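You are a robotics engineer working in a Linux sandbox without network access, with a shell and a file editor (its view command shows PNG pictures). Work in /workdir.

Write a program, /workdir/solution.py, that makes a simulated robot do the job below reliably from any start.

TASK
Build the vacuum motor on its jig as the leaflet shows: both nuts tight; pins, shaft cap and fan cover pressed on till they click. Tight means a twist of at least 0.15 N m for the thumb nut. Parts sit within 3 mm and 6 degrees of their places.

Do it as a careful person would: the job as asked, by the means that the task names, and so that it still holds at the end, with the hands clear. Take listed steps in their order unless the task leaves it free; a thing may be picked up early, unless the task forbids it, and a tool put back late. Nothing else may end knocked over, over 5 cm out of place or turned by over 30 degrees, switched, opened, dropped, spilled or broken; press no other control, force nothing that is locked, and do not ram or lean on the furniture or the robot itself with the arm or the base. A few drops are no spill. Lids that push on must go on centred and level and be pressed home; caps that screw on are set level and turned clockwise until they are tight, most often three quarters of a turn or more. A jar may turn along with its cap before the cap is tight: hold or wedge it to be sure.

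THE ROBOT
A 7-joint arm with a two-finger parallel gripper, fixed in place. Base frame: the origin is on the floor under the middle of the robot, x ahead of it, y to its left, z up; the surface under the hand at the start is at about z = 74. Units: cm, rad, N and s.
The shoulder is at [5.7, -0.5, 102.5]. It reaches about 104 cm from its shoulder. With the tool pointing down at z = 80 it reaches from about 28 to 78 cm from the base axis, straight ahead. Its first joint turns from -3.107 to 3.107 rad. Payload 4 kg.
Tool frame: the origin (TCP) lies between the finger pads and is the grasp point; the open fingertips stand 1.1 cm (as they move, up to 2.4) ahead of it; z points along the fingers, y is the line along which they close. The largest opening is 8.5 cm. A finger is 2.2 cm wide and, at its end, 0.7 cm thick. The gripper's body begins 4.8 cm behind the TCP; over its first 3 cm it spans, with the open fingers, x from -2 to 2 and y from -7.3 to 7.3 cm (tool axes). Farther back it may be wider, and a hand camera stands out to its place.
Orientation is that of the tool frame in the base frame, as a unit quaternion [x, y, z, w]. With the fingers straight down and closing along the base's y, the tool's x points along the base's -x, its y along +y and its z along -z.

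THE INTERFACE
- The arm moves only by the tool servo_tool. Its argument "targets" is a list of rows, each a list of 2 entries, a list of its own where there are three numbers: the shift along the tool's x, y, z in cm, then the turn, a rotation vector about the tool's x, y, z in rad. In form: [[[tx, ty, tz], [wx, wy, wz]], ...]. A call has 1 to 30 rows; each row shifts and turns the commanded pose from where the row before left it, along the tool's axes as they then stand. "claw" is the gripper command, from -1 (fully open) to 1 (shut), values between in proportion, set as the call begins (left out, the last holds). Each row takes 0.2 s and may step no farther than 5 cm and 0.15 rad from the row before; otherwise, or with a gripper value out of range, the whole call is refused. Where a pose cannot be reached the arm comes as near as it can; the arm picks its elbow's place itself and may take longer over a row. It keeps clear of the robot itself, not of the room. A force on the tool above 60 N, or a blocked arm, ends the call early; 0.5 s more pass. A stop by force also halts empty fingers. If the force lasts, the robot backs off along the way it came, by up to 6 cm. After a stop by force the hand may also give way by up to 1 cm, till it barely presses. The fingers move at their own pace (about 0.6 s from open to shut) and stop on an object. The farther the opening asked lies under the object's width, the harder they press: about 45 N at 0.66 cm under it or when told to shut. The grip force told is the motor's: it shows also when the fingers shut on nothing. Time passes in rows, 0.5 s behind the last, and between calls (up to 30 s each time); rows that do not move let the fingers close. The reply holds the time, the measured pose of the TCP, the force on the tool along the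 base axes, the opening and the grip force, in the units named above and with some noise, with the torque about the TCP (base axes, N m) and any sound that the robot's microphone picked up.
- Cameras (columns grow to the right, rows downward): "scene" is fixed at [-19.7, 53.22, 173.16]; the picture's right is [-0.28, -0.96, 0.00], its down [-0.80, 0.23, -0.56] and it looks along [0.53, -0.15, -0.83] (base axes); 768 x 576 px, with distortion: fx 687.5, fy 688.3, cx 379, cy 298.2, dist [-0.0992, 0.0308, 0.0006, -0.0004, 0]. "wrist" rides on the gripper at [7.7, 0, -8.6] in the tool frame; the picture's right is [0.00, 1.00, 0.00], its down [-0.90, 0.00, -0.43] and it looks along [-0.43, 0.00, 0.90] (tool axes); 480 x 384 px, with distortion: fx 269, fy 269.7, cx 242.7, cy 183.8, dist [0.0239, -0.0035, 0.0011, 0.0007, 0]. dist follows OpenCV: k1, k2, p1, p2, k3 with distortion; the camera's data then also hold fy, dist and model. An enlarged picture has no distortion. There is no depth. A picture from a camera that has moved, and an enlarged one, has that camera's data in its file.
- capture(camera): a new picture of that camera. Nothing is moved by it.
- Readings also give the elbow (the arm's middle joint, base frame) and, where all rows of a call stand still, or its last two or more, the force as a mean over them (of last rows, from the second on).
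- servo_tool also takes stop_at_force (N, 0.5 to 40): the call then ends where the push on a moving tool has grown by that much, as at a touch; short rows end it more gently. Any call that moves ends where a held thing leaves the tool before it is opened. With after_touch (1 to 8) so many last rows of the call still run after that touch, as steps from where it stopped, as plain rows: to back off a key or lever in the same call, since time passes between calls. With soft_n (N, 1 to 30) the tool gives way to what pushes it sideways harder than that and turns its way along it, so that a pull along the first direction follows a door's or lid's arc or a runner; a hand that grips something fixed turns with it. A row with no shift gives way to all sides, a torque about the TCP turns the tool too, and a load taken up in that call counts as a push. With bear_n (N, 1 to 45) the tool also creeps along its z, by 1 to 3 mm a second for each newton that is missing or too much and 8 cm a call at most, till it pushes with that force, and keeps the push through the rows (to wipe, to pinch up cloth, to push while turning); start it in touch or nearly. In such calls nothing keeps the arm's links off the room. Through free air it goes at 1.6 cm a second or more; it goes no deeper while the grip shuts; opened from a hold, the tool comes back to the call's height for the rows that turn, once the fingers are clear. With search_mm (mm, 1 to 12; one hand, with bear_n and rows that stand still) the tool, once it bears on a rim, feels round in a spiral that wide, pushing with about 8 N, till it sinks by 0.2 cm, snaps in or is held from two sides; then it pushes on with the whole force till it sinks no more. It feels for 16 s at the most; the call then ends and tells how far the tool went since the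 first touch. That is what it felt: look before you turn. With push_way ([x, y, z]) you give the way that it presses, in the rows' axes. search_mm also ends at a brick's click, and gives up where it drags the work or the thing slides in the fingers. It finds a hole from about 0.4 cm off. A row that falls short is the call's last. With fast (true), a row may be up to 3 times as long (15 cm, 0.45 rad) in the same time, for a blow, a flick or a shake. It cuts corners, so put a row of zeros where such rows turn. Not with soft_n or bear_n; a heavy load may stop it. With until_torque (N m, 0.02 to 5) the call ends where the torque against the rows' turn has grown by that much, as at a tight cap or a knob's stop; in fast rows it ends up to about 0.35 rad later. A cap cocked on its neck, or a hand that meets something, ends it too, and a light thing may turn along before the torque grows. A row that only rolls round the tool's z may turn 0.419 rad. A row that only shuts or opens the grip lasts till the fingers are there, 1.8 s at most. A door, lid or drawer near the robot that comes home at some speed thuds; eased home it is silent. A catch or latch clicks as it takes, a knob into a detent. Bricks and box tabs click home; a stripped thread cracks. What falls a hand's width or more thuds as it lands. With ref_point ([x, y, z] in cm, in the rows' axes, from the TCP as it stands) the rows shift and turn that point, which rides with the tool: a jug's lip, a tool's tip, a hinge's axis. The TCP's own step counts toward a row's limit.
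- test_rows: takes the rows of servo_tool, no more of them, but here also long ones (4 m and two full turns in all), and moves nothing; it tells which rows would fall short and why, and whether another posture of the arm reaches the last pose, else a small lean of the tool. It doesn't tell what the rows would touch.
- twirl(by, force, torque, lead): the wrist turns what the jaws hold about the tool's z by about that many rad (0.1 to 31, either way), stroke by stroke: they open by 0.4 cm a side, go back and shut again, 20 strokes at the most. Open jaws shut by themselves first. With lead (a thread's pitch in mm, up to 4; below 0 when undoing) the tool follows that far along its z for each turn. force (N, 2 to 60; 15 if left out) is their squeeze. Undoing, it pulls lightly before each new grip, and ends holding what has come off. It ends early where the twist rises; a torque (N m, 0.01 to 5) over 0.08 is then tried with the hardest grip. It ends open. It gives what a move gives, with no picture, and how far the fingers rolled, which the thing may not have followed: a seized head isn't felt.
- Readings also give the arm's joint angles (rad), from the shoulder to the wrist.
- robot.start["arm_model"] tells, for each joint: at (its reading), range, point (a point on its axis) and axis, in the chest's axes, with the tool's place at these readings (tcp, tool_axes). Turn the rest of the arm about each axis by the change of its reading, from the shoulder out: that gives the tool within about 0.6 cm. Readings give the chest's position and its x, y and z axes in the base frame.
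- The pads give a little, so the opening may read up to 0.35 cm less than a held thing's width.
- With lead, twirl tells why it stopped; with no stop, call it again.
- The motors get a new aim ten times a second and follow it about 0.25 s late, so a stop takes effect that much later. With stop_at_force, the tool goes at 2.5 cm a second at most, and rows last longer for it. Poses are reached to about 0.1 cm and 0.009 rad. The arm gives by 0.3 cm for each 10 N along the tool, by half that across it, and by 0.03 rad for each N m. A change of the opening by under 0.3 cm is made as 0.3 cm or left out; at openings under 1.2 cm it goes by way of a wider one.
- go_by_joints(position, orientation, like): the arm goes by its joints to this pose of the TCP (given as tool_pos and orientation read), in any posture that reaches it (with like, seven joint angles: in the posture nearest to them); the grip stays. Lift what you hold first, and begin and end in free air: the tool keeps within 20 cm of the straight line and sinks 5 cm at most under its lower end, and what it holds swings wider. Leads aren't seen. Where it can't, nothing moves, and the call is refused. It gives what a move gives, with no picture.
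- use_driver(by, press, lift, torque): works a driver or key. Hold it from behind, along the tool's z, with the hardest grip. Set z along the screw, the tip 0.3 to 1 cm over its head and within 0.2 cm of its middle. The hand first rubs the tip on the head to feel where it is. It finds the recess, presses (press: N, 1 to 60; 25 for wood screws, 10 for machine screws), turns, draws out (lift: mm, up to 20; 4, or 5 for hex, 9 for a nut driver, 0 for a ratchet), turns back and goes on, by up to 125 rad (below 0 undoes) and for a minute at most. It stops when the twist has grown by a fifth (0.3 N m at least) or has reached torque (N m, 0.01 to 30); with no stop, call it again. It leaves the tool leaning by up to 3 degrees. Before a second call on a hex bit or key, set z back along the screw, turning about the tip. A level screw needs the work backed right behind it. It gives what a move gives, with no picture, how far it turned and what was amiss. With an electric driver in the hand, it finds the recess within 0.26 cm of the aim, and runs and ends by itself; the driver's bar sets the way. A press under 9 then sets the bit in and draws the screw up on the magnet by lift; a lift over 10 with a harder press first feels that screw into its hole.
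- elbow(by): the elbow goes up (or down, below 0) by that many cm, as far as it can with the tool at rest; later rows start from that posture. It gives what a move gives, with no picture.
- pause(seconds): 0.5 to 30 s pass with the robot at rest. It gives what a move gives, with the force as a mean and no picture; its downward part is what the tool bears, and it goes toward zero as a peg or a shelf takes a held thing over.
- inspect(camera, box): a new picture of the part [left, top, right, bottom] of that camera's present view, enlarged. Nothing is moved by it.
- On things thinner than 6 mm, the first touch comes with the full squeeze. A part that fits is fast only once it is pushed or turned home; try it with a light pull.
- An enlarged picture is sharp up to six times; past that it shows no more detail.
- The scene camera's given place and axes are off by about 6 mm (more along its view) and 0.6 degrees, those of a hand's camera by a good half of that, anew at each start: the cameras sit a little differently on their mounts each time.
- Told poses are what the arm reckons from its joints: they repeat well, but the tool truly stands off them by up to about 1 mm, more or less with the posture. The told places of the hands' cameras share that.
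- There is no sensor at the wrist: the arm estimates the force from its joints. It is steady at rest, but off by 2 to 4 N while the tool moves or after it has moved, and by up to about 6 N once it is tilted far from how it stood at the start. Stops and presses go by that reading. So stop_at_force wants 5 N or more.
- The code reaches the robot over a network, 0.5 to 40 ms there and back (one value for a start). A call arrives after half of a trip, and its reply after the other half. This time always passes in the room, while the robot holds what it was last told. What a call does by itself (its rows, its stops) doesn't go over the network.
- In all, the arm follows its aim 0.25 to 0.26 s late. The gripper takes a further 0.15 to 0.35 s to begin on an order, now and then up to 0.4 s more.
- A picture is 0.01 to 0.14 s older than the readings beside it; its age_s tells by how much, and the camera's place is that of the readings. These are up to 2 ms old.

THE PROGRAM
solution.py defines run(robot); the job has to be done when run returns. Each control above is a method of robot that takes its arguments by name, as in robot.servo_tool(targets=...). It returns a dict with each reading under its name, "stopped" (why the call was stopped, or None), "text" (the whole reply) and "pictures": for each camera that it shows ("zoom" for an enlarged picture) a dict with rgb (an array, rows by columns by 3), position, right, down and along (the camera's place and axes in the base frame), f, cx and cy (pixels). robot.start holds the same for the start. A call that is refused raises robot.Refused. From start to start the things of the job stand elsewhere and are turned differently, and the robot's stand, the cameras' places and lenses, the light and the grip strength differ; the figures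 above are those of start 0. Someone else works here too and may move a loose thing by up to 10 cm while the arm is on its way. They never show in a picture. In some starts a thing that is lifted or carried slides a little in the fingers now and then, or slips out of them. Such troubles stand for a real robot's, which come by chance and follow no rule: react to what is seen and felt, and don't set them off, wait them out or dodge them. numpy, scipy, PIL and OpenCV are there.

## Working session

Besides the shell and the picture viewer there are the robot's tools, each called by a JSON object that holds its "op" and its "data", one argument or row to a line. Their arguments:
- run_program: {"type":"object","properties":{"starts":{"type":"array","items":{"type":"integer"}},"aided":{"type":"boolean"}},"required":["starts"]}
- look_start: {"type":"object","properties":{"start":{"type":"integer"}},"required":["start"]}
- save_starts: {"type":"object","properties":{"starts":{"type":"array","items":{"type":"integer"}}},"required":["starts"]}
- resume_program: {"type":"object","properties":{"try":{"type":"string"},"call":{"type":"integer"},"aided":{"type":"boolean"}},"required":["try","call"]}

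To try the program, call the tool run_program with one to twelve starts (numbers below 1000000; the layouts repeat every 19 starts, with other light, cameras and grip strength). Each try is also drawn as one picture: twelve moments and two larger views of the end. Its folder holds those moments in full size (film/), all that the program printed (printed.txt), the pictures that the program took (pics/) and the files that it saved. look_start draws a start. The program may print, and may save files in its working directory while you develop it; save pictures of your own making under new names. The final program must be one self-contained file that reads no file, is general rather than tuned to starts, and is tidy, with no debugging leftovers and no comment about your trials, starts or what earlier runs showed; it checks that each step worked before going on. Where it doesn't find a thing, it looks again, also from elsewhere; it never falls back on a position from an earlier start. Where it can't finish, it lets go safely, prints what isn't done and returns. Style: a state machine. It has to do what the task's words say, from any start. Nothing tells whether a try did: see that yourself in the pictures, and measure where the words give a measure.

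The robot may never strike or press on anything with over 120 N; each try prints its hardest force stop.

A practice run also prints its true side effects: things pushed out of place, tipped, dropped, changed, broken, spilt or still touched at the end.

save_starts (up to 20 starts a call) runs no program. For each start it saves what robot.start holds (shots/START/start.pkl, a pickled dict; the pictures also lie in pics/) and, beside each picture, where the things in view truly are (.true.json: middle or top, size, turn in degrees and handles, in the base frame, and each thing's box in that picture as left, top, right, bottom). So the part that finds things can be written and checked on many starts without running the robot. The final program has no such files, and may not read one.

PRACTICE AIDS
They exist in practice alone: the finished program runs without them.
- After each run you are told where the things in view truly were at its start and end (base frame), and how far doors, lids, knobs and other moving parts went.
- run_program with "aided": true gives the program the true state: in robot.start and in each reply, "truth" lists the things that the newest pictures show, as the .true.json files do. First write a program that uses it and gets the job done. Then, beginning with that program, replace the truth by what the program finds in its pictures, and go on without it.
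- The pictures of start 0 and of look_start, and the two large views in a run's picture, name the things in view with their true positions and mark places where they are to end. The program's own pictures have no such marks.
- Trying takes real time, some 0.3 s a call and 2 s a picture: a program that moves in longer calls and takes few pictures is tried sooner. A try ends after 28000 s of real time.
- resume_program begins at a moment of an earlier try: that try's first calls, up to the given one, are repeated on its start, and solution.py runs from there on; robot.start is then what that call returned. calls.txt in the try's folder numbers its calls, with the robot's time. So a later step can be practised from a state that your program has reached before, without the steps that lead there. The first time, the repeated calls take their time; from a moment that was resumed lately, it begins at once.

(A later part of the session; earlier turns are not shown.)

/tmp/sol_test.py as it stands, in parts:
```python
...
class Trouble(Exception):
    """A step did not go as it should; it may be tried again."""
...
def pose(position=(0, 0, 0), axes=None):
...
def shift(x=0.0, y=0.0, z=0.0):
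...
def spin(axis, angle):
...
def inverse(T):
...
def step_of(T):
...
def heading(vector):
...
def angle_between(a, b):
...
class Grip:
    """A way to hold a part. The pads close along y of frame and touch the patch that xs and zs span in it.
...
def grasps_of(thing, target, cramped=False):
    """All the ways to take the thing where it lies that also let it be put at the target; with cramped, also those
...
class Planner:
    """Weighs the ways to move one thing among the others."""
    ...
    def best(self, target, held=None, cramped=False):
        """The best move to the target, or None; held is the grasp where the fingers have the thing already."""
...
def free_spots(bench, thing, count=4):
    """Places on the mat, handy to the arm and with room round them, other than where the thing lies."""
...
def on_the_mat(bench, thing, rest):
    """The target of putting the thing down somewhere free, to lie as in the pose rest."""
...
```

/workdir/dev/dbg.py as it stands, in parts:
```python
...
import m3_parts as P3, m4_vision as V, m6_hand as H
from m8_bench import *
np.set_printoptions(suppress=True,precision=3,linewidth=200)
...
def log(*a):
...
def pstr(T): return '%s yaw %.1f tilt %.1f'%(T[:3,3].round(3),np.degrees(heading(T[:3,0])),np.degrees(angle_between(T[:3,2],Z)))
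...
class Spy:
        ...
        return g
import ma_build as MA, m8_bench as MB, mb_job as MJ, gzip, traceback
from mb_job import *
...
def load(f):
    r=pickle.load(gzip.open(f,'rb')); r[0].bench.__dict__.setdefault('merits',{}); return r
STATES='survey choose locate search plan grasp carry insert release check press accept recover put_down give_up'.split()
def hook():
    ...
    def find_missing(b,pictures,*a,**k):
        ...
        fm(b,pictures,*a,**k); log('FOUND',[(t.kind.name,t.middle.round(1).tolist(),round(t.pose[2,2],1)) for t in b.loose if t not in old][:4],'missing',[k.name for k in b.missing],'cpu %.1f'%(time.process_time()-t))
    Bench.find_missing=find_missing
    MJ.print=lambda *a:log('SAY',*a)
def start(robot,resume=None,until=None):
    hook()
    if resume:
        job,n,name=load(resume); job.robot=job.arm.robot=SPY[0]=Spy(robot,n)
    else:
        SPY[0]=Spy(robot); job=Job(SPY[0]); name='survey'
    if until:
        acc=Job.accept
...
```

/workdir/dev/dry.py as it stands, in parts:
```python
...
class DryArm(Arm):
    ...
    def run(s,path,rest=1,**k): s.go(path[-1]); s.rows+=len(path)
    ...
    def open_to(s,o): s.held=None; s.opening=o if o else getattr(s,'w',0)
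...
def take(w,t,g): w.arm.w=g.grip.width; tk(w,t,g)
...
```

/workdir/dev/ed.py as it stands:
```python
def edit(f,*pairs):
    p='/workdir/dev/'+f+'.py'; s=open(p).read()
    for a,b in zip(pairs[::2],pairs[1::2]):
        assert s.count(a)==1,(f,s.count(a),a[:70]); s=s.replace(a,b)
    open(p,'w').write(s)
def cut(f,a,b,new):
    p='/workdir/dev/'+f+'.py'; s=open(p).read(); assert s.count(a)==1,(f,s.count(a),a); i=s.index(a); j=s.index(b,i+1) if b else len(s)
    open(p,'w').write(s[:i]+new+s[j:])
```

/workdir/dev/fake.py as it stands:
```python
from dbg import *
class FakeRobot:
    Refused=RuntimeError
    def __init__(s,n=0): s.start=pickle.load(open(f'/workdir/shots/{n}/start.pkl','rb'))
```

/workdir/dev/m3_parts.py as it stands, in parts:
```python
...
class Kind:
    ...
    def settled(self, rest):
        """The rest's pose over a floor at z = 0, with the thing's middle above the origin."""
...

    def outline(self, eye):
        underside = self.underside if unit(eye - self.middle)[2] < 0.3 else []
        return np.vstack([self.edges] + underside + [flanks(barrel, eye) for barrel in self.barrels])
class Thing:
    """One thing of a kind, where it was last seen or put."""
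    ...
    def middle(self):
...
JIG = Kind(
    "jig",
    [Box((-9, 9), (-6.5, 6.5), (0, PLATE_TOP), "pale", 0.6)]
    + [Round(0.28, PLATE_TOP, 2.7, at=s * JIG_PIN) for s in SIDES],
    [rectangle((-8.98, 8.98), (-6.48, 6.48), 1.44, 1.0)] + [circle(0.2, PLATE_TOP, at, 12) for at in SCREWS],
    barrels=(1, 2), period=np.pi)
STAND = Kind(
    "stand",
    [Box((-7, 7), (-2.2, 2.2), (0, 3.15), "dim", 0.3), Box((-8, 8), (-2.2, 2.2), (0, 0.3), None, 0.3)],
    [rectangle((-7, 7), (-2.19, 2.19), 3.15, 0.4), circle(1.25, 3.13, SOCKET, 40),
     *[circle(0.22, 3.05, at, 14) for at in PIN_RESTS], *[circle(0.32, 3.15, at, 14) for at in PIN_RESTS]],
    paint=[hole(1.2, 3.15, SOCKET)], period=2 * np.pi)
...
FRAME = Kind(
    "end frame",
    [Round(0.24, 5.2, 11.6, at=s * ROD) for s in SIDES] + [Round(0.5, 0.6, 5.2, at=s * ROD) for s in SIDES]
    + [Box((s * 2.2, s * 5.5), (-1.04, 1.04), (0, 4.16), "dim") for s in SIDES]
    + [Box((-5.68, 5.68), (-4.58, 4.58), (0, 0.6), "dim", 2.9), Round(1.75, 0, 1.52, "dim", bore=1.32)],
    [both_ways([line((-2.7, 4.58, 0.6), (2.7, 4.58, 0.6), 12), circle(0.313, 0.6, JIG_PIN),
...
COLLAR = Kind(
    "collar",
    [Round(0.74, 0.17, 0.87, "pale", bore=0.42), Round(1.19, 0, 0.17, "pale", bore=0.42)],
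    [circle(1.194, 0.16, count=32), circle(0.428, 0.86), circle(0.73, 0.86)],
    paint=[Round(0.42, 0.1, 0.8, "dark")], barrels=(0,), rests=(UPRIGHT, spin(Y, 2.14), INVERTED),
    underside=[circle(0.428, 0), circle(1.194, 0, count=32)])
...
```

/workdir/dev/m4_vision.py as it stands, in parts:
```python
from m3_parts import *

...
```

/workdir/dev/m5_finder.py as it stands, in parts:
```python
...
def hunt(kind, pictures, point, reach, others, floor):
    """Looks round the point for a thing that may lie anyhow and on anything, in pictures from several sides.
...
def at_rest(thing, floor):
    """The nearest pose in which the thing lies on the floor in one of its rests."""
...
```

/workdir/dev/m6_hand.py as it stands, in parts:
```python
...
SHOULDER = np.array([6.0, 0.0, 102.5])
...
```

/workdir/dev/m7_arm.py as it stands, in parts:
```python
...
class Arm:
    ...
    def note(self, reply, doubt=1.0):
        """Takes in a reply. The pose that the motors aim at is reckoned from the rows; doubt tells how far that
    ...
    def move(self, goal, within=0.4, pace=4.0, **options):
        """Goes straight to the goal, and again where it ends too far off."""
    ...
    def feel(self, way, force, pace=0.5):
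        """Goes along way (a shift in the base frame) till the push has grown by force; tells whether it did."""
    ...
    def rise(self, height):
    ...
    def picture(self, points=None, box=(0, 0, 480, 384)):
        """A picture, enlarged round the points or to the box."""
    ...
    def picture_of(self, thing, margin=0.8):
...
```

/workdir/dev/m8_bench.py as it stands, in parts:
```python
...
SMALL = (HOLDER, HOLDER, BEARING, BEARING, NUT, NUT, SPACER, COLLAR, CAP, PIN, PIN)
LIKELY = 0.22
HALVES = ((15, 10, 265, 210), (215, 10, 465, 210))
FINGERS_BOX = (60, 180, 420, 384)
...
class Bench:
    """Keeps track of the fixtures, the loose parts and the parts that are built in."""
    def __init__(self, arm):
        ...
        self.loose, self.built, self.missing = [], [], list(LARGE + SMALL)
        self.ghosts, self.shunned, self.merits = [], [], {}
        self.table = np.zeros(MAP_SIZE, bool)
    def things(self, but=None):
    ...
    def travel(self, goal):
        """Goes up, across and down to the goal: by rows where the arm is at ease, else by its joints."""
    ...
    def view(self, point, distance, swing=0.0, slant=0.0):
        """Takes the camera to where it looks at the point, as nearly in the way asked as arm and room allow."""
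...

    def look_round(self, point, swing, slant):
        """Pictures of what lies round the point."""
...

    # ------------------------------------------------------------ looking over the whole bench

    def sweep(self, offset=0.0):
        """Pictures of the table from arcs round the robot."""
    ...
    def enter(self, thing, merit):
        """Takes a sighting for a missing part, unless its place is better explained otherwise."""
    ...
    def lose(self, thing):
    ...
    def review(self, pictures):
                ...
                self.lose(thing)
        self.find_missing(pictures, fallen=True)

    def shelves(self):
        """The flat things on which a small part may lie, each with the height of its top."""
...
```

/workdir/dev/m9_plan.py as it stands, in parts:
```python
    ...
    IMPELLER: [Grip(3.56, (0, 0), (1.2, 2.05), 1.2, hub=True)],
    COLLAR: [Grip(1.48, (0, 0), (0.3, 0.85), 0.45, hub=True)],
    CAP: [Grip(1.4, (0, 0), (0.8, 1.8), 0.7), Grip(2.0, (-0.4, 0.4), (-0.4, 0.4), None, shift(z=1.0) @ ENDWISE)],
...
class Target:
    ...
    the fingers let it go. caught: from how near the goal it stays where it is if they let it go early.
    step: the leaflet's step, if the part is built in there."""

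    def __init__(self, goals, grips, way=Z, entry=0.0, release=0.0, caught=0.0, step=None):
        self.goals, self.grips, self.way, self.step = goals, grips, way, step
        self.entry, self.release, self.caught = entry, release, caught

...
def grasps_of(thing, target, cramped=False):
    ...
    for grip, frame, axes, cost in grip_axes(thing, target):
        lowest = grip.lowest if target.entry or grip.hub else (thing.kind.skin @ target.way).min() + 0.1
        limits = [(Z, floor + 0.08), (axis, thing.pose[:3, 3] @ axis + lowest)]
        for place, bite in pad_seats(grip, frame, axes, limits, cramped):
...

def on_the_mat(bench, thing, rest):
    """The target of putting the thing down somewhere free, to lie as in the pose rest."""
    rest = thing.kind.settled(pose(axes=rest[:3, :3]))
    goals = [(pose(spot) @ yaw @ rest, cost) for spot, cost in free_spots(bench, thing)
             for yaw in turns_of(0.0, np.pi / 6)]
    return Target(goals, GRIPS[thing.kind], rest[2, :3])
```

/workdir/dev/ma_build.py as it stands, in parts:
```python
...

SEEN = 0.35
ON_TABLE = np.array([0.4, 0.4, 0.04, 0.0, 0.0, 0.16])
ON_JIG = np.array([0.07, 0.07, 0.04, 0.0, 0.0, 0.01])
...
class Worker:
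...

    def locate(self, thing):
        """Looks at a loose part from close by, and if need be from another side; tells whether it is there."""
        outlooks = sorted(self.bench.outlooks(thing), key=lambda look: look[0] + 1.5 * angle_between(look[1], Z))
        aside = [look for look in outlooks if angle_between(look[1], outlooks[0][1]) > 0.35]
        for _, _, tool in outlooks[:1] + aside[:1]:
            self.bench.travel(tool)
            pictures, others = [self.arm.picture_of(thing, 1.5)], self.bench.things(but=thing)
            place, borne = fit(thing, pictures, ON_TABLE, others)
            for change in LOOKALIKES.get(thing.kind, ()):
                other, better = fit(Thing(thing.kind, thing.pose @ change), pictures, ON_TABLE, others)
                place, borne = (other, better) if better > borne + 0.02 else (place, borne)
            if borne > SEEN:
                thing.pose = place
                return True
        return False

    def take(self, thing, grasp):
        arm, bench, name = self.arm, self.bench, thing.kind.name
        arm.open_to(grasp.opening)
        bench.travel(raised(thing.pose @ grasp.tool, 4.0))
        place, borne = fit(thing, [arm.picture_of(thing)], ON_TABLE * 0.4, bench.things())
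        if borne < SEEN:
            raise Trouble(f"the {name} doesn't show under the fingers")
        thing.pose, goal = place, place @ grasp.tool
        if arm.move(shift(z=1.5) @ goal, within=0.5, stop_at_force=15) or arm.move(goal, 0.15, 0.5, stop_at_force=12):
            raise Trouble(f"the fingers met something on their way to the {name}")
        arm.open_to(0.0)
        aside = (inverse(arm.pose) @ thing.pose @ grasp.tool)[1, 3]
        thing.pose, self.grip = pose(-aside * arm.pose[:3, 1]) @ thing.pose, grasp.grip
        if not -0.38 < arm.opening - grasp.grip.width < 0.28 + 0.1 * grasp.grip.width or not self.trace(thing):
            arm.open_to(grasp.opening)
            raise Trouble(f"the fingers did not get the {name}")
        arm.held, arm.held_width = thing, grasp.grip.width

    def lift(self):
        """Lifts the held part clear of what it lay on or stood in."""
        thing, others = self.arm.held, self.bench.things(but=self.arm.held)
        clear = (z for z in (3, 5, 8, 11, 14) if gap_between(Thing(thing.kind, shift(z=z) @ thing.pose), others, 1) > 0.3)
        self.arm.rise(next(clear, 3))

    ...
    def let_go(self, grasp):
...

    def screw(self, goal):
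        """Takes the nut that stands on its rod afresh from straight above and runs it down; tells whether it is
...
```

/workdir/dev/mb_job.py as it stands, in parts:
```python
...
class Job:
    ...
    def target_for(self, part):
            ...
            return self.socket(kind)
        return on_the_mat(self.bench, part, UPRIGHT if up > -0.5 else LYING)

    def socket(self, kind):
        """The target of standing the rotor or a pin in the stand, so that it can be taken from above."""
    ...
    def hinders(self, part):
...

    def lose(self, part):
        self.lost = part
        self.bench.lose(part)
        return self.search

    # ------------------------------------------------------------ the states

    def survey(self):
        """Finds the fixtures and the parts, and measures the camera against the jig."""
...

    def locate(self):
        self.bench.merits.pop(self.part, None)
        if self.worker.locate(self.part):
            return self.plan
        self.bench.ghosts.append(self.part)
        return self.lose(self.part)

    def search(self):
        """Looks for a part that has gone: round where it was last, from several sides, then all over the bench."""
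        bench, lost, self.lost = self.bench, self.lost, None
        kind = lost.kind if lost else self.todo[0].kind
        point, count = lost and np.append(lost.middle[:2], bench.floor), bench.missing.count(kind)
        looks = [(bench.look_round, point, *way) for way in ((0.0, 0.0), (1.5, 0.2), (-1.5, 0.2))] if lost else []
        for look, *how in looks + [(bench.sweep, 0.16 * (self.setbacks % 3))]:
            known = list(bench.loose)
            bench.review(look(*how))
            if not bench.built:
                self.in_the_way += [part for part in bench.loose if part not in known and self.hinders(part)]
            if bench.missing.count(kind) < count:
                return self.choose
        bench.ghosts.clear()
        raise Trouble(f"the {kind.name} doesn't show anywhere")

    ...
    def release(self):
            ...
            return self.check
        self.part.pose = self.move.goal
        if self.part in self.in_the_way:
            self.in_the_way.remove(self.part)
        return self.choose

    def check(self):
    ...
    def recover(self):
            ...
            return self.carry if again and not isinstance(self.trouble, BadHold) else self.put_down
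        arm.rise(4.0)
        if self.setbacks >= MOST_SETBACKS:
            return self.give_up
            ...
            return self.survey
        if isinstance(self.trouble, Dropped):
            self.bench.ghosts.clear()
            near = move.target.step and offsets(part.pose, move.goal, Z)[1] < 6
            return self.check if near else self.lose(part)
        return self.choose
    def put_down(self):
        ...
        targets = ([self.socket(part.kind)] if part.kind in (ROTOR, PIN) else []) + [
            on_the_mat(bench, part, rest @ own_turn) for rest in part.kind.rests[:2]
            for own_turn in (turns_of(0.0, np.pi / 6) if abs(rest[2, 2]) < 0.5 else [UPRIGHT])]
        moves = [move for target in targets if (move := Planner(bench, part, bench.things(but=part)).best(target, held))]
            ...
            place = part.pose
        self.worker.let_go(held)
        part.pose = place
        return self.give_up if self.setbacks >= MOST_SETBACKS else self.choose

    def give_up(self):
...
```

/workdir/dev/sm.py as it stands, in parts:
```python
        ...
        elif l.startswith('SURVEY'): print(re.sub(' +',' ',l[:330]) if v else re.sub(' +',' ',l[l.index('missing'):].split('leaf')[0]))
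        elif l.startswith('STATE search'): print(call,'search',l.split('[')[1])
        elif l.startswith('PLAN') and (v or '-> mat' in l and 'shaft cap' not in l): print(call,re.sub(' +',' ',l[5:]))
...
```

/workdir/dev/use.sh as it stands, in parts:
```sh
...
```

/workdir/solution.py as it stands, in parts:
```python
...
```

```bash
cd /workdir/dev; cat > /tmp/e1.py <<'EOF'
from ed import *
cut('ma_build','    def locate(self, thing):','    def take(self','''    def locate(self, thing):
        """Looks at a loose part from close by, and if need be from another side; tells whether it is there."""
        bench, pictures, tumbled = self.bench, [], thing in self.bench.tumbled
        outlooks = sorted(bench.outlooks(thing), key=lambda look: look[0] + 1.5 * angle_between(look[1], Z))
        aside = [look for look in outlooks if angle_between(look[1], outlooks[0][1]) > (0.5 if tumbled else 0.35)]
        for _, _, tool in outlooks[:1] + aside[:1]:
            bench.travel(tool)
            pictures.append(self.arm.picture_of(thing, 3.0 if tumbled else 1.5))
            if not tumbled and self.recognise(thing, pictures[-1:]) > SEEN:
                return True
        return tumbled and self.make_out(thing, pictures)

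    def recognise(self, thing, pictures):
        """Fits a part that lies as it was thought to, or as something that looks much like that. Gives how well the
        pictures bear it out."""
        others = self.bench.things(but=thing)
        place, borne = fit(thing, pictures, ON_TABLE, others)
        for change in LOOKALIKES.get(thing.kind, ()):
            other, better = fit(Thing(thing.kind, thing.pose @ change), pictures, ON_TABLE, others)
            place, borne = (other, better) if better > borne + 0.02 else (place, borne)
        if borne > SEEN:
            thing.pose = place
        return borne

    def make_out(self, thing, pictures):
        """Finds how a part lies that has fallen or toppled; tells whether it is there."""
        bench, borne = self.bench, self.recognise(thing, pictures)
        place, better = hunt(thing.kind, pictures, thing.middle, 2.0, bench.things(but=thing), bench.floor)
        if better > max(borne + 0.05, MADE_OUT):
            loose = Thing(thing.kind, place)
            flat = Thing(thing.kind, at_rest(loose, bench.floor))
            near = np.abs(flat.skin - loose.skin).max() < 0.4
            thing.pose = flat.pose if near and self.recognise(flat, pictures) > better - 0.08 else place
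        elif borne <= SEEN:
            return False
        bench.tumbled.remove(thing)
        return True

''')
edit('ma_build','SEEN = 0.35\n','')
edit('m8_bench','LIKELY = 0.22\n','LIKELY, SEEN, MADE_OUT = 0.22, 0.35, 0.45\n',
 'self.ghosts, self.shunned, self.merits = [], [], {}','self.ghosts, self.shunned, self.merits, self.tumbled = [], [], {}, set()',
 '''        self.find_missing(pictures, fallen=True)
''','''        known = set(self.loose)
        self.find_missing(pictures, fallen=True)
        self.tumbled |= set(self.loose) - known

    def rummage(self, kind, pictures, point):
        """Looks round the point for a missing part that may lean on something or lie on top of it."""
        place, borne = hunt(kind, pictures, point, 9.0, self.things(), self.floor)
        thing = Thing(kind, place)
        if borne > SEEN:
            self.enter(thing, 1.0)
            self.tumbled.add(thing)
''')
cut('mb_job','''        looks = [(bench.look_round''','''        bench.ghosts.clear()
        raise''','''        known, pictures = list(bench.loose), []
        for way in ((0.0, 0.0), (1.5, 0.2), (-1.5, 0.2)) if lost else ():
            if bench.missing.count(kind) >= count:
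                pictures += bench.look_round(point, *way)
                bench.review(pictures[-2:])
        if pictures and bench.missing.count(kind) >= count:
            bench.rummage(kind, pictures, point + Z * min(kind.radius, 3.0))
        if bench.missing.count(kind) >= count:
            bench.review(bench.sweep(0.16 * (self.setbacks % 3)))
        if not bench.built:
            self.in_the_way += [part for part in bench.loose if part not in known and self.hinders(part)]
        if bench.missing.count(kind) < count:
            return self.choose
''')
edit('mb_job','''        return on_the_mat(self.bench, part, UPRIGHT if up > -0.5 else LYING)
''','''        tipping = np.cross(Z, part.pose[:3, 2] if up > -0.95 else SHOULDER - part.middle)
        own_turn = spin(Z, np.pi / 2 - heading(tipping @ part.pose[:3, :3]))
        return on_the_mat(self.bench, part, (UPRIGHT if up > -0.2 else LEANING if up > -0.75 else LYING) @ own_turn)
''','''        self.part.pose = self.move.goal
        if self.part in self.in_the_way:
''','''        self.part.pose = self.move.goal
        if min(abs(rest[2, 2] - self.part.pose[2, 2]) for rest in (UPRIGHT, self.part.kind.rests[0])) > 0.02:
            self.bench.tumbled.add(self.part)
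        if self.part in self.in_the_way:
''','''        self.worker.let_go(held)
        part.pose = place
''','''        self.worker.let_go(held)
        part.pose = place
        bench.tumbled.add(part)
''','''        arm.rise(4.0)
        if self.setbacks >= MOST_SETBACKS:''','''        if isinstance(self.trouble, Dropped):
            self.worker.shed(move.grasp)
        arm.rise(4.0)
        if self.setbacks >= MOST_SETBACKS:''','''            return self.check if near else self.lose(part)''','''            return self.check if near else self.lose(part)''',
'''for rest in part.kind.rests[:2]
''','''for rest in (UPRIGHT, LYING)
            if part.kind.rests_as(rest)
''')
edit('m3_parts','''    def outline(self, eye):
        underside''','''    def rests_as(self, attitude):
        return any(abs(rest[2, 2] - attitude[2, 2]) < 0.01 for rest in self.rests)

    def outline(self, eye):
        underside''')
edit('ma_build','''    def screw(self, goal):''','''    def shed(self, grasp):
        """After a slip: where the fingers still have the part by some end, sets it down."""
        arm = self.arm
        arm.open_to(0.0)
        if arm.opening > 0.25:
            arm.feel(-Z * (arm.pose[2, 3] - self.bench.floor - 2.5), 8)
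            arm.open_to(grasp.opening)

    def screw(self, goal):''')
edit('m9_plan','''    COLLAR: [Grip(1.48, (0, 0), (0.3, 0.85), 0.45, hub=True)],''','''    COLLAR: [Grip(1.48, (0, 0), (0.3, 0.85), 0.45, hub=True), Grip(2.38, (0, 0), (0.0, 0.17))],''')
EOF
python /tmp/e1.py; sed -n 1,141p m6_hand.py; cat dry.py
```

```text
from m5_finder import *


# ---------------------------------------------------------------- the hand's shape and the arm's reach

SHOULDER = np.array([6.0, 0.0, 102.5])
UPPER_ARM, FOREARM, WRIST = 42.1, 31.4, 30.95
WIDEST = 8.52
PAD = 1.1


def tip_of(opening):
    """How far the fingertips stand ahead of the TCP."""
    return np.sqrt(5.715 ** 2 - (opening / 2 - 0.49) ** 2) - 3.28


def tip_corners(opening):
    return np.array([(x, s * (opening / 2 + y), tip_of(opening)) for x in (-PAD, PAD) for y in (0, 0.7) for s in SIDES])


def hand_at(tool, opening):
    return Thing(hand_kind(round(float(opening), 1)), tool)


@lru_cache(None)
def hand_kind(opening):
    """The gripper in the tool frame; what lies farther from the fingertips has more of a margin round it."""
    gap, tip = opening / 2, tip_of(opening)
    finger = [(PAD, gap, gap + 0.7, tip - 3.75, tip), (0.7, gap, gap + 1.35, tip - 3.9, tip - 0.62),
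              (1.4, gap, gap + 3.0, tip - 6.1, tip - 3.8), (1.5, gap + 1.5, 7.1, -9.0, tip - 4.6),
              (2.0, 0.6 * gap, 5.5, -6.0, tip - 5.95)]
    solids = [Box((-x, x), (s * y0, s * y1), (z0, z1)) for x, y0, y1, z0, z1 in finger for s in SIDES]
    solids += [Box((-2.0, 2.0), (-5.5, 5.5), (-10.2, -4.8)),
               Box((-5.9, 0), (-2.1, 2.1), (-12.5, -7.9)), Box((6.0, 10.5), (-2.8, 2.8), (-14.0, -7.7)),
               Box((0, 8.4), (-5.0, 5.0), (-17.2, -13.2)), Round(4.1, -14, -10.0), Round(5.2, -36, -14)]
    return Kind("hand", solids, [np.zeros((0, 6))])


OPEN_FINGERS = Kind(
    "open fingers",
    [Box((-1.05, 1.05), (s * 4.33, s * 4.9), (-2.65, 1.0)) for s in SIDES],
    [line((x, s * y, 0.35), (x, s * y, z), 16)
     for x, y, z in ((PAD, 4.95, -2.45), (PAD, 4.42, -2.45), (-PAD, 4.28, -2.25)) for s in SIDES]
    + [line((-0.5, s * 4.28, 1.05), (0.5, s * 4.28, 1.05), 8) for s in SIDES]
    + [line((PAD, s * 4.53, -2.7), (PAD, s * 4.93, -2.7), 8) for s in SIDES])
BETWEEN_PADS = np.array([0.0, 0.0, -0.5])


def tool_at(joints):
    """The tool's pose at these joint angles, to within a cm or so."""
    upper = turn(Z * joints[0]) @ turn(Y * joints[1])
    fore = upper @ turn(-Z * joints[2]) @ turn(Y * joints[3])
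    axes = fore @ turn(-Z * joints[4]) @ turn(Y * joints[5]) @ turn(Z * (np.pi - joints[6]))
    return pose(SHOULDER + UPPER_ARM * upper[:, 2] + FOREARM * fore[:, 2] + WRIST * axes[:, 2], axes)


def joints_for(tool, like=np.zeros(7)):
    """The joint angles for the pose with the elbow up, and with the wrist turned the way nearest to like."""
    way = wrist_of(tool) - SHOULDER
    length = np.linalg.norm(way)
    raised = np.arccos(np.clip((UPPER_ARM ** 2 + length ** 2 - FOREARM ** 2) / (2 * UPPER_ARM * length), -1, 1))
    folded = np.arccos(np.clip((length ** 2 - UPPER_ARM ** 2 - FOREARM ** 2) / (2 * UPPER_ARM * FOREARM), -1, 1))
    bearing, leaning = heading(way), np.arccos(way[2] / length) - raised
    x, _, z = tool[:3, :3].T @ turn(Z * bearing) @ turn(Y * (leaning + folded))
    swing = like[4] + wrap(-heading(z) - like[4], np.pi)
    bend = np.arctan2(z @ level(-swing), z[2])
    roll = like[6] + wrap(np.pi - heading(x @ turn(-Z * swing) @ turn(Y * bend)) - like[6])
    return np.array([bearing, leaning, 0.0, folded, swing, bend, roll])


def wrist_of(tool):
    return tool[:3, 3] - WRIST * tool[:3, 2]


def slack(joints):
    """How near the arm is to a limit of its joints; below 0 it is beyond one."""
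    return min(joints[3] - 0.32, 2.38 - joints[3], 1.9 - abs(joints[5]), 2.7 - abs(joints[6]))


def raised(tool, height):
    """The pose that much higher, drawn toward the robot and leant outward as far as the arm's joints ask."""
    tool = shift(z=height) @ tool
    for _ in range(12):
        way = wrist_of(tool) - SHOULDER
        over = np.linalg.norm(way[:2]) - np.sqrt(72.6 ** 2 - way[2] ** 2)
        tool = pose(-max(over, 0.0) * level(heading(way))) @ tool
        if joints_for(tool)[5] < 1.92:
            break
        tool = pose(tool[:3, 3], turn(0.05 * np.cross(level(heading(way)), Z)) @ tool[:3, :3])
    return tool


def gap_between(one, others, most):
    """The least distance between one thing and the others, or most where it is more than that."""
    skin = one.skin
    for other in others:
        if one.distance(other.middle) < other.kind.radius + most:
            near = skin[np.linalg.norm(skin - other.middle, axis=1) < other.kind.radius + most]
            if len(near):
                most = min(most, other.distance(near).min())
            if most > 0 and other.kind.radius < 10:
                most = min(most, one.distance(other.skin).min())
            if most <= 0:
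                break
    return most


def clearance(tool, opening, things, floor, most=0.5):
    """How far hand and forearm keep from the things; below 0 where they touch them or the floor."""
    hand, (bearing, leaning) = hand_at(tool, opening), joints_for(tool)[:2]
    if hand.skin[:, 2].min() < floor - 0.03:
        return -1.0
    elbow = SHOULDER + UPPER_ARM * (np.sin(leaning) * level(bearing) + np.cos(leaning) * Z)
    forearm = np.linspace(wrist_of(tool), elbow, 9)
    for thing in things:
        if thing.middle[2] + thing.kind.radius > forearm[:, 2].min() - 7:
            most = min(most, thing.distance(forearm).min() - 6.0)
    return gap_between(hand, things, most)


def joint_path(start, first, goal, last):
    """Poses and joint angles from start to goal, a row apart, as the joints turn evenly from first to last."""
    misses = [step_of(inverse(tool_at(joints)) @ tool) for tool, joints in ((start, first), (goal, last))]
    rough = [tool_at(joints) for joints in np.linspace(first, last, 7)]
    rows = max(max(np.linalg.norm(step[:3]) / 4.7, np.linalg.norm(step[3:]) / 0.143)
               for step in (step_of(inverse(a) @ b) for a, b in zip(rough, rough[1:])))
    count = 2 + int(6 * rows)
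    angles = np.linspace(first, last, count)
    return [tool_at(joints) @ nudge(miss) for joints, miss in zip(angles, np.linspace(*misses, count))], angles


def straight_path(start, goal, pace=4.0, turn_pace=0.13):
    """Poses on the straight line from start to goal, no more than a row apart."""
    step = step_of(inverse(start) @ goal)
    count = 1 + int(max(np.linalg.norm(step[:3]) / pace, np.linalg.norm(step[3:]) / turn_pace))
    return [start @ nudge(step * k / count) for k in range(1, count + 1)]


def rows_through(poses):
    return [row for a, b in zip(poses, poses[1:]) if not np.allclose(a, b, atol=0.005)
            for row in straight_path(a, b, 4.95, 0.149)] or poses[-1:]
"""kinematic dry run of the state machine on the old surveyed benches"""
from fake import *
import m9_plan, cProfile, pstats
class DryArm(Arm):
    def go(s,T):
        if s.held: s.held.pose=T@inverse(s.pose)@s.held.pose
        s.pose=s.aim=T; s.joints=joints_for(T); s.clicks+=1
        if slack(s.joints)<-.02: s.bad.append(round(slack(s.joints),2))
    def run(s,path,rest=1,**k): s.go(path[-1]); s.rows+=len(path)
    def swing(s,goal,j): s.go(goal[-1]); s.swings+=1
    def open_to(s,o): s.held=None; s.opening=o if o else getattr(s,'w',0)
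    def picture(s,*a,**k): return type('P',(),{'eye':s.pose@s.mount})
    def bear(s,*a,**k): pass
    def creep(s,way,pace=0): s.go(pose(way*.3)@s.pose); return {'stopped':None}
MA.fit=lambda thing,*a,**k:(thing.pose,.9)
MA.traced=lambda t,*a:t.kind
tk=Worker.take
def take(w,t,g): w.arm.w=g.grip.width; tk(w,t,g)
Worker.take=take; Worker.screw=lambda w,g:(setattr(w.arm,'held',None),True)[1]
def ex(w,thing,goal,target,base):
    o=w.bench.outlooks(thing); w.bench.travel(min(o,key=lambda l:l[0])[2]); return np.eye(4),goal
Worker.examine=ex
def dry(s,jiggle=0):
    R=FakeRobot(s); job=Job(R); arm=job.arm; arm.__class__=DryArm; arm.rows=arm.swings=0; arm.bad=[]
    b=pickle.load(open(f'/workdir/dev/benches/{s}.pkl','rb')); b.arm=arm; job.bench=job.worker.bench=b
    for a,v in (('merits',{}),('ghosts',[]),('shunned',[]),('built',[])): setattr(b,a,v)
    b.floor=74.0; b.jig.pose[2,3]=74.0; b.stand.pose[2,3]=74.0
    for t in b.loose:
        low=t.skin[:,2].min(); z=min((74.0,75.5,75.0),key=lambda z:abs(z-low)); t.pose=shift(z=z-low)@t.pose
    t0=time.process_time(); out=[]
    job.in_the_way=[p for p in b.loose if job.hinders(p)]; job.surveyed=True
    out.append('missing %s way %s'%([k.name for k in b.missing],[p.kind.name for p in job.in_the_way]))
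    MJ.print=lambda x:(None if x.endswith('done') else out.append(x))
    pl=Job.plan
    def plan():
        t=time.process_time(); r=pl(job); m=job.move
        if r==job.grasp and (m.cost>1.8 and m.target.step or not m.target.step and m.thing.kind not in(CAP,PIN,ROTOR) or m.grasp.cost>1.0 or time.process_time()-t>25):
            T=m.thing.pose@m.grasp.tool; G=m.goal@m.grasp.tool
            out.append('%s->%s c%.1f g%.2f w%.1f/%.1f t%.0f/%.0f cpu%.0f'%(m.thing.kind.name,'work' if m.target.step else 'socket' if m.target.entry else 'mat',m.cost,m.grasp.cost,m.grasp.grip.width,m.grasp.opening,*[np.degrees(np.arccos(-A[2,2].clip(-1,1))) for A in (T,G)],time.process_time()-t))
        return r
    job.plan=plan
    job.search=lambda:out.append('SEARCH '+job.todo[0].name)
    job.run(job.choose)
    print(s,'cpu %.0f'%(time.process_time()-t0),'bad',arm.bad,' | '.join(out),flush=True)
if __name__=='__main__':
    if sys.argv[1]=='p':
        cProfile.run('dry(%s)'%sys.argv[2],'/tmp/prof'); pstats.Stats('/tmp/prof').sort_stats('cumtime').print_stats(32)
    else:
        for s in map(int,sys.argv[1:]): dry(s)Traceback (most recent call last):
  File "/tmp/e1.py", line 1, in <module>
    from ed import *
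ModuleNotFoundError: No module named 'ed'
```

```bash
cd /workdir/dev; cp /tmp/e1.py ./_e.py; ./py _e.py; sed -i "s/(('merits',{}),/(('merits',{}),('tumbled',set()),/" dry.py; sed -i "s/r\[0\].bench.__dict__.setdefault('merits',{});/r[0].bench.__dict__.setdefault('tumbled',set());/" dbg.py; grep -n "def search" -A26 mb_job.py; ls benches; cat fake.py; cat build.py
```

```text
184:    def search(self):
185-        """Looks for a part that has gone: round where it was last, from several sides, then all over the bench."""
186-        bench, lost, self.lost = self.bench, self.lost, None
187-        kind = lost.kind if lost else self.todo[0].kind
188-        point, count = lost and np.append(lost.middle[:2], bench.floor), bench.missing.count(kind)
189-        known, pictures = list(bench.loose), []
190-        for way in ((0.0, 0.0), (1.5, 0.2), (-1.5, 0.2)) if lost else ():
191-            if bench.missing.count(kind) >= count:
192-                pictures += bench.look_round(point, *way)
193-                bench.review(pictures[-2:])
194-        if pictures and bench.missing.count(kind) >= count:
195-            bench.rummage(kind, pictures, point + Z * min(kind.radius, 3.0))
196-        if bench.missing.count(kind) >= count:
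197-            bench.review(bench.sweep(0.16 * (self.setbacks % 3)))
198-        if not bench.built:
199-            self.in_the_way += [part for part in bench.loose if part not in known and self.hinders(part)]
200-        if bench.missing.count(kind) < count:
201-            return self.choose
202-        bench.ghosts.clear()
203-        raise Trouble(f"the {kind.name} doesn't show anywhere")
204-
205-    def plan(self):
206-        """Plans the part's next move: straight on, by way of a handier place, or after a neighbour has made room."""
207-        part, self.moves = self.part, self.moves + 1
208-        if self.moves > MOST_MOVES + 3 * len(self.bench.loose) * (not self.bench.built):
209-            return self.give_up
210-        target = self.target_for(part)
0.pkl
1.pkl
10.pkl
11.pkl
12.pkl
13.pkl
14.pkl
15.pkl
16.pkl
17.pkl
18.pkl
2.pkl
3.pkl
4.pkl
5.pkl
6.pkl
7.pkl
8.pkl
9.pkl
from dbg import *
class FakeRobot:
    Refused=RuntimeError
    def __init__(s,n=0): s.start=pickle.load(open(f'/workdir/shots/{n}/start.pkl','rb'))
import re,sys
MODS='m1_geometry m2_shapes m3_parts m4_vision m5_finder m6_hand m7_arm m8_bench m9_plan ma_build mb_job'.split()
parts=[re.sub(r'^from m\w+ import \*\n+','',open('/workdir/dev/%s.py'%m).read()).rstrip()+'\n' for m in MODS]
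open(sys.argv[1] if len(sys.argv)>1 else '/workdir/solution.py','w').write('\n\n'.join(parts))
```

```bash
cd /workdir/dev; cat > _e.py <<'EOF'
from ed import *
cut('mb_job','    def lose(self, part):','    # ------------------------------------------------------------ the states','''    def lose(self, part):
        """Gives up the part's place. It is looked for round there, unless that was a mere guess after an earlier loss."""
        if self.lost is None or part not in self.bench.tumbled:
            self.lost = part
        self.bench.lose(part)
        return self.search

''')
cut('mb_job','    def locate(self):','    def plan(self):','''    def locate(self):
        self.bench.merits.pop(self.part, None)
        if not self.worker.locate(self.part):
            self.bench.ghosts.append(self.part)
            return self.lose(self.part)
        self.lost = None
        return self.plan

    def search(self):
        """Looks for a part that has gone: round where it was last, from several sides, then all over the bench."""
        bench, known = self.bench, list(self.bench.loose)
        kind = self.lost.kind if self.lost else self.todo[0].kind
        count = bench.missing.count(kind)
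        for _ in bench.comb(kind, self.lost and self.lost.middle, 0.16 * (self.setbacks % 3)):
            if bench.missing.count(kind) < count:
                self.in_the_way += [part for part in bench.loose if part not in known and not bench.built and self.hinders(part)]
                return self.choose
        bench.ghosts.clear()
        self.lost = self.lost if kind is self.todo[0].kind else None
        raise Trouble(f"the {kind.name} doesn't show anywhere")

''')
cut('m8_bench','    def rummage(self','    def shelves(self)','''    def comb(self, kind, point, offset):
        """Looks for a missing part in ever more thorough ways, and pauses after each: on flat places round the point,
        if there is one; leaning on things or lying on them there; all over the table."""
        if point is not None:
            point, pictures = np.append(point[:2], self.floor), []
            for swing, slant in ((0.0, 0.0), (1.5, 0.2), (-1.5, 0.2)):
                self.view(point, 38, swing, slant)
                pictures += [self.arm.picture(box=box) for box in HALVES]
                yield self.review(pictures[-2:])
            place, borne = hunt(kind, pictures, point + Z * min(kind.radius, 3.0), 9.0, self.things(), self.floor)
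            if borne > SEEN:
                thing = Thing(kind, place)
                self.tumbled.add(thing)
                yield self.enter(thing, 1.0)
        yield self.review(self.sweep(offset))

''')
cut('m8_bench','    def look_round(self','    # ------------------------------------------------------------ looking over','')
EOF
./py _e.py; ls ../runs/038_start36/fits/find*; grep -n -E "STATE search|FOUND" ../runs/038_start36/log.txt | cut -c1-160 | head -20
```

```text
../runs/038_start36/fits/find0055.pkl
../runs/038_start36/fits/find0071.pkl
../runs/038_start36/fits/find0085.pkl
../runs/038_start36/fits/find0105.pkl
../runs/038_start36/fits/find0112.pkl
../runs/038_start36/fits/find0115.pkl
../runs/038_start36/fits/find0118.pkl
../runs/038_start36/fits/find0149.pkl
../runs/038_start36/fits/find0177.pkl
../runs/038_start36/fits/find0184.pkl
../runs/038_start36/fits/find0187.pkl
../runs/038_start36/fits/find0190.pkl
../runs/038_start36/fits/find0218.pkl
../runs/038_start36/fits/find0255.pkl
../runs/038_start36/fits/find0262.pkl
../runs/038_start36/fits/find0265.pkl
../runs/038_start36/fits/find0268.pkl
../runs/038_start36/fits/find0305.pkl
23:FOUND [('fan bracket', [30.2, 69.4, 75.4], np.float64(1.0)), ('impeller', [39.6, 52.4, 75.0], np.float64(1.0)), ('fan cover', [82.0, 21.6, 76.7], np.float64(
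48:STATE search #68 [end frame] end frame 
50:FOUND [('end frame', [20.1, 42.5, 79.8], np.float64(1.0))] missing [] cpu 2.4
71:STATE search #82 [end frame] end frame 
73:FOUND [('end frame', [19.8, 42.9, 79.8], np.float64(1.0))] missing [] cpu 2.7
110:STATE search #102 [end frame] end frame 
112:FOUND [('end frame', [43.3, 34.9, 81.3], np.float64(1.0))] missing [] cpu 3.2
119:STATE search #109 [end frame] end frame 
121:FOUND [] missing ['end frame'] cpu 4.5
123:FOUND [] missing ['end frame'] cpu 2.9
125:FOUND [] missing ['end frame'] cpu 2.1
137:FOUND [] missing ['end frame'] cpu 11.6
142:STATE search #150 [end frame] end frame 
152:FOUND [('end frame', [43.4, 34.9, 81.3], np.float64(1.0))] missing [] cpu 10.4
159:STATE search #181 [end frame] end frame 
161:FOUND [] missing ['end frame'] cpu 3.5
163:FOUND [] missing ['end frame'] cpu 2.4
165:FOUND [] missing ['end frame'] cpu 2.1
176:FOUND [] missing ['end frame'] cpu 10.7
181:STATE search #219 [end frame] end frame 
```

```bash
cd /workdir/dev; cat > _t.py <<'EOF'
import dbg,pickle,resource
from dbg import *
P=[]
for n in (112,115,118):
    p,things,missing,floor=pickle.load(open('../runs/038_start36/fits/find%04d.pkl'%n,'rb')); P+=p
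for kind,pt in [(FRAME,(45,33))]+[(t.kind,t.middle[:2]+[3,-2]) for t in things if np.linalg.norm(t.middle[:2]-[44,35])<16 and t.kind not in (JIG,STAND)]+[(COLLAR,(45,33))]:
    t0=time.process_time(); oth=[t for t in things if t.kind is not kind]
    pl,b=hunt(kind,P,np.array([*pt,floor+min(kind.radius,3)]),9.0,oth,floor)
    print(kind.name,np.round(pt,1),pstr(pl),'%.2f'%b,'cpu %.0f'%(time.process_time()-t0),resource.getrusage(0).ru_maxrss//1024,flush=True)
EOF
timeout 550 ./py _t.py
```

```text
end frame [45 33] [43.426 34.843 76.047] yaw 150.5 tilt 6.4 0.72 cpu 100 185
brush holder [52.6 21.6] [48.009 23.566 76.296] yaw -66.5 tilt 89.7 0.61 cpu 82 185
brush holder [42.5 21.8] [49.247 23.246 73.895] yaw -159.9 tilt 7.1 0.77 cpu 111 193
bearing [52.7 46. ] [49.632 48.002 74.077] yaw -0.0 tilt 1.0 0.87 cpu 5 201
lock pin [35.3 33.7] [31.8   34.525 74.525] yaw 28.1 tilt 89.6 0.62 cpu 6 202
collar [45 33] [43.695 28.535 76.637] yaw -125.5 tilt 94.2 0.50 cpu 115 312
```

```bash
cd /workdir/dev; cat > dry2.py <<'EOF'
"""righting of toppled parts, dry"""
from dry import *
def right(s,kind,att):
    R=FakeRobot(s); job=Job(R); arm=job.arm; arm.__class__=DryArm; arm.rows=arm.swings=0; arm.bad=[]
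    b=pickle.load(open(f'/workdir/dev/benches/{s}.pkl','rb')); b.arm=arm; job.bench=job.worker.bench=b
    for a,v in (('merits',{}),('tumbled',set()),('ghosts',[]),('shunned',[]),('built',[])): setattr(b,a,v)
    b.floor=74.0; job.surveyed=True
    part=[t for t in b.loose if t.kind is kind][0]; spot=free_spots(b,part)[1][0]
    part.pose=pose(spot)@spin(Z,1.0)@kind.settled(att); job.part=part; out=[]; t0=time.process_time()
    for _ in range(5):
        if part.pose[2,2]>.8: break
        tg=job.target_for(part); m=job.next_move(Planner(b,part,b.things(but=part)),tg)
        if m is None: out.append('NONE'); break
        T=part.pose@m.grasp.tool; G=m.goal@m.grasp.tool
        out.append('up %.2f c%.1f w%.1f t%.0f/%.0f'%(m.goal[2,2],m.cost,m.grasp.grip.width,*[np.degrees(np.arccos(-A[2,2].clip(-1,1))) for A in (T,G)]))
        part.pose=m.goal
        if not m.target.entry:
            if kind is COLLAR and abs(m.goal[2,2])<.1: part.pose=pose(spot)@kind.rests[1]
            else: part.pose=at_rest(part,74.0)
    print(kind.name,'up %.2f'%att[2,2],out,'cpu %.0f'%(time.process_time()-t0),flush=True)
for kind,att in [(NUT,INVERTED),(NUT,LYING),(NUT,LEANING),(COLLAR,INVERTED),(COLLAR,spin(Y,2.14)),(SPACER,LYING),(BEARING,LYING),(PIN,INVERTED),(CAP,INVERTED),(HOLDER,spin(X,np.pi/2)),(STATOR,LYING),(STATOR,spin(X,np.pi/2)),(FRAME,spin(Y,1.7)),(FRAME,spin(X,1.6)),(BRACKET,spin(Y,.5)),(ROTOR,INVERTED)]:
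    right(3,kind,att@spin(Z,.7*(kind.period==0)))
EOF
timeout 550 ./py dry2.py
```

```text
thumb nut up -1.00 ['NONE'] cpu 1
thumb nut up 0.00 ['up 1.00 c3.2 w2.1 t30/60'] cpu 0
thumb nut up 0.50 ['up 1.00 c1.9 w2.1 t15/45'] cpu 0
collar up -1.00 ['up -1.00 c8.0 w2.4 t0/0', 'up 0.00 c3.3 w2.4 t60/30', 'up 0.50 c1.9 w2.4 t33/30'] cpu 2
collar up -0.54 ['up 0.50 c2.2 w2.4 t18/45'] cpu 0
spacer up 0.00 ['NONE'] cpu 3
bearing up 0.00 ['up 1.00 c3.6 w2.5 t30/60'] cpu 0
lock pin up -1.00 ['NONE'] cpu 1
shaft cap up -1.00 ['NONE'] cpu 1
brush holder up 0.00 ['up 0.00 c7.3 w5.8 t0/0'] cpu 5
stator up 0.00 ['NONE'] cpu 12
stator up 0.00 ['up 1.00 c2.2 w5.8 t45/45'] cpu 0
end frame up -0.13 ['up -0.13 c9.5 w2.1 t7/7'] cpu 3
end frame up -0.03 ['NONE'] cpu 0
fan bracket up 0.88 [] cpu 0
rotor up -1.00 ['up 0.00 c1.9 w4.0 t45/45', 'up 1.00 c2.6 w4.0 t15/75'] cpu 1
```

```bash
cd /workdir/dev; cat > _e.py <<'EOF'
from ed import *
edit('m9_plan','''    step: the leaflet's step, if the part is built in there."""

    def __init__(self, goals, grips, way=Z, entry=0.0, release=0.0, caught=0.0, step=None):
        self.goals, self.grips, self.way, self.step = goals, grips, way, step
''','''    step: the leaflet's step, if the part is built in there. gap: how far the goals lie over the mat."""

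    def __init__(self, goals, grips, way=Z, entry=0.0, release=0.0, caught=0.0, step=None, gap=0.0):
        self.goals, self.grips, self.way, self.step, self.gap = goals, grips, way, step, gap
''','''(thing.kind.skin @ target.way).min() + 0.1
''','''(thing.kind.skin @ target.way).min() + 0.1 - target.gap
''','''def on_the_mat(bench, thing, rest):
    """The target of putting the thing down somewhere free, to lie as in the pose rest."""
    rest = thing.kind.settled(pose(axes=rest[:3, :3]))
''','''def on_the_mat(bench, thing, rest, gap=0.0):
    """The target of putting the thing down somewhere free, to lie as in the pose rest; a gap under it leaves the
    fingertips room."""
    rest = shift(z=gap) @ thing.kind.settled(pose(axes=rest[:3, :3]))
''','rest[2, :3])','rest[2, :3], gap=gap)')
cut('mb_job','        tipping = np.cross','    def socket(self','''        return self.righting(part)

    def righting(self, part):
        """The target of turning the part upright, or as far toward that as one move can."""
        bench, up = self.bench, part.pose[2, 2]
        tipping = np.cross(Z, part.pose[:3, 2] if up > -0.95 else SHOULDER - part.middle)
        own_turn = spin(Z, np.pi / 2 - heading(tipping @ part.pose[:3, :3]))
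        rest = (UPRIGHT if up > -0.2 else LEANING if up > -0.75 else LYING) @ own_turn
        for gap in (0.0, 0.5, 1.0):
            target = on_the_mat(bench, part, rest, gap)
            if any(grasp.cost < 1.4 for grasp in grasps_of(part, target)):
                break
        return target

''')
edit('mb_job','''        self.part.pose = self.move.goal
        if min(abs(rest[2, 2] - self.part.pose[2, 2]) for rest in (UPRIGHT, self.part.kind.rests[0])) > 0.02:
            self.bench.tumbled.add(self.part)
''','''        self.part.pose, gap = shift(z=-self.move.target.gap) @ self.move.goal, self.move.target.gap
        if gap or min(abs(rest[2, 2] - self.part.pose[2, 2]) for rest in (UPRIGHT, self.part.kind.rests[0])) > 0.02:
            self.bench.tumbled.add(self.part)
''')
EOF
./py _e.py; sed -i "s/out.append('up %.2f c%.1f/out.append('gap %.1f g%.2f '%(m.target.gap,m.grasp.cost)+'up %.2f c%.1f/; s/(STATOR,LYING),.*(ROTOR,INVERTED)/(CAP,LYING)/" dry2.py; timeout 550 ./py dry2.py
```

```text
thumb nut up -1.00 ['NONE'] cpu 1
thumb nut up 0.00 ['gap 0.0 g0.37 up 1.00 c3.2 w2.1 t30/60'] cpu 0
thumb nut up 0.50 ['gap 0.0 g0.16 up 1.00 c1.9 w2.1 t15/45'] cpu 0
collar up -1.00 ['gap 0.0 g0.50 up -1.00 c8.0 w2.4 t0/0', 'gap 0.0 g0.90 up 0.00 c3.3 w2.4 t60/30', 'gap 0.0 g0.61 up 0.50 c1.9 w2.4 t33/30'] cpu 2
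collar up -0.54 ['gap 0.0 g0.75 up 0.50 c2.2 w2.4 t18/45'] cpu 0
spacer up 0.00 ['NONE'] cpu 3
bearing up 0.00 ['gap 0.0 g0.78 up 1.00 c3.6 w2.5 t30/60'] cpu 0
lock pin up -1.00 ['NONE'] cpu 1
shaft cap up -1.00 ['NONE'] cpu 1
brush holder up 0.00 ['gap 0.0 g0.54 up 0.00 c7.3 w5.8 t0/0'] cpu 5
shaft cap up 0.00 ['gap 0.0 g0.69 up 1.00 c3.5 w1.4 t30/60'] cpu 0
```

```bash
cd /workdir/dev; cat > _e.py <<'EOF'
from ed import *
edit('mb_job','''        for gap in (0.0, 0.5, 1.0):
            target = on_the_mat(bench, part, rest, gap)
            if any(grasp.cost < 1.4 for grasp in grasps_of(part, target)):
                break
''','''        for gap in (0.0,) if part.kind is CAP and up > -0.2 else (0.0, 0.5, 1.0):
            target = on_the_mat(bench, part, rest, gap)
            move = Planner(bench, part, []).best(target)
            if move and move.cost < 3.6:
                break
''')
EOF
./py _e.py; timeout 550 ./py dry2.py
```

```text
thumb nut up -1.00 ['gap 0.5 g0.62 up 0.00 c3.2 w2.1 t45/45', 'gap 0.0 g0.48 up 1.00 c3.4 w2.1 t31/60'] cpu 1
thumb nut up 0.00 ['gap 0.0 g0.37 up 1.00 c3.2 w2.1 t30/60'] cpu 0
thumb nut up 0.50 ['gap 0.0 g0.16 up 1.00 c1.9 w2.1 t15/45'] cpu 0
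collar up -1.00 ['gap 0.0 g0.50 up -1.00 c6.5 w2.4 t0/0', 'gap 0.0 g0.90 up 0.00 c3.3 w2.4 t60/30', 'gap 0.0 g0.61 up 0.50 c1.9 w2.4 t33/30'] cpu 3
collar up -0.54 ['gap 0.0 g0.75 up 0.50 c2.2 w2.4 t18/45'] cpu 0
spacer up 0.00 ['gap 0.5 g0.77 up 1.00 c3.5 w1.7 t30/60'] cpu 0
bearing up 0.00 ['gap 0.5 g0.37 up 1.00 c3.2 w2.5 t30/60'] cpu 0
lock pin up -1.00 ['gap 0.0 g0.25 up -1.00 c6.9 w1.2 t0/0', 'gap 0.5 g0.69 up 0.00 c3.1 w1.2 t30/60', 'gap 0.0 g0.79 up 1.00 c3.2 w1.2 t30/60'] cpu 50
shaft cap up -1.00 ['gap 0.5 g0.62 up 0.00 c3.2 w1.4 t45/45', 'gap 0.0 g0.79 up 1.00 c3.3 w1.4 t45/45'] cpu 1
brush holder up 0.00 ['gap 0.0 g0.54 up 0.00 c7.3 w5.8 t0/0'] cpu 5
shaft cap up 0.00 ['gap 0.0 g0.69 up 1.00 c3.5 w1.4 t30/60'] cpu 0
```

```bash
cd /workdir/dev; cat > _e.py <<'EOF'
from ed import *
edit('dbg','''def start(robot,resume=None,until=None):
    hook()
''','''def inject(steps):
    """lets the part of each of these steps fall once, at the lift or on the way"""
    import random; dice=random.Random(os.getcwd()); steps=set(steps); run=Arm.run
    def faulty(arm,path,rest=1,**o):
        job=JOB[0]; k=18-len(job.todo); who=[f.name for f in traceback.extract_stack()]
        if arm.held and k in steps and arm.held.kind is job.todo[0].kind and ('lift' in who and dice.random()<.3 or 'travel' in who and len(path)>6):
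            steps.remove(k); n=1 if 'lift' in who else dice.randrange(1,len(path)-2); w=arm.held_width; held=arm.held
            run(arm,path[:n],0)
            nxt=(path+path[-1:]*3)[n:n+3]; S=[step_of(inverse(a)@b) for a,b in zip([arm.aim]+nxt,nxt)]
            arm.robot.servo_tool(targets=[[s[:3].tolist(),s[3:].tolist()] for s in S],claw=float(np.clip(1-2*(w+1.2)/WIDEST,-1,1)))
            r=arm.robot.servo_tool(targets=[STILL],claw=1.0); log('SAY INJECTED drop of',held.kind.name,'at',r['tool_pos'])
            arm.note(r); return 'dropped'
        return run(arm,path,rest,**o)
    Arm.run=faulty
def start(robot,resume=None,until=None,drops={}):
    hook()
    here=int(os.getcwd().split('start')[-1].split('_')[0].split('/')[0])
    if here in drops: inject(drops[here])
''','''    if until:''','''    JOB[0]=job
    if until:''')
edit('dbg','''    Bench.find_missing=find_missing
''','''    Bench.find_missing=find_missing
    def spyhunt(kind,pictures,point,reach,others,floor):
        t=time.process_time(); r=hunt(kind,pictures,point,reach,others,floor); SHOT[0]+=1; n='f%04d_%03d'%(SPY[0].n,SHOT[0]%1000)
        log('HUNT',n,kind.name,reach,'borne %.2f'%r[1],pstr(r[0]),'cpu %.0f'%(time.process_time()-t))
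        pickle.dump((Thing(kind,pose(point-kind.middle)),pictures,reach,others,None,r),open('fits/%s.pkl'%n,'wb')); return r
    MA.hunt=MB.hunt=spyhunt
''')
EOF
./py _e.py; sed -i "s/elif l.startswith('STATE search')/elif l.startswith('HUNT'): print(re.sub(' +',' ',l))\n        elif l.startswith('STATE search')/" sm.py; ./py dry.py 3 13; ./use.sh "drops={37:range(0,18,3),42:range(1,18,3),44:range(2,18,3)}"; cat ../solution.py
```

```text
3 cpu 126 bad [] missing [] way ['inlet seal', 'bearing', 'lock pin'] | lock pin->mat c8.2 g0.96 w1.2/2.2 t15/15 cpu48 | bearing->mat c1.6 g0.35 w2.5/3.5 t0/0 cpu1 | inlet seal->mat c4.3 g0.38 w0.9/1.9 t30/30 cpu1 | bearing->work c2.5 g0.39 w2.5/3.5 t45/45 cpu13 | fan cover->mat c4.5 g0.28 w4.3/5.3 t60/60 cpu1 | The motor is built.
13 cpu 147 bad [] missing [] way ['collar', 'lock pin'] | lock pin->mat c7.0 g0.11 w1.2/2.2 t0/0 cpu65 | collar->mat c2.5 g0.51 w1.5/2.5 t0/0 cpu2 | bearing->work c2.5 g0.39 w2.5/3.5 t45/45 cpu14 | The motor is built.
import sys; sys.path.insert(0,'/workdir/dev')
import dbg
def run(robot): dbg.start(robot,drops={37:range(0,18,3),42:range(1,18,3),44:range(2,18,3)})
```

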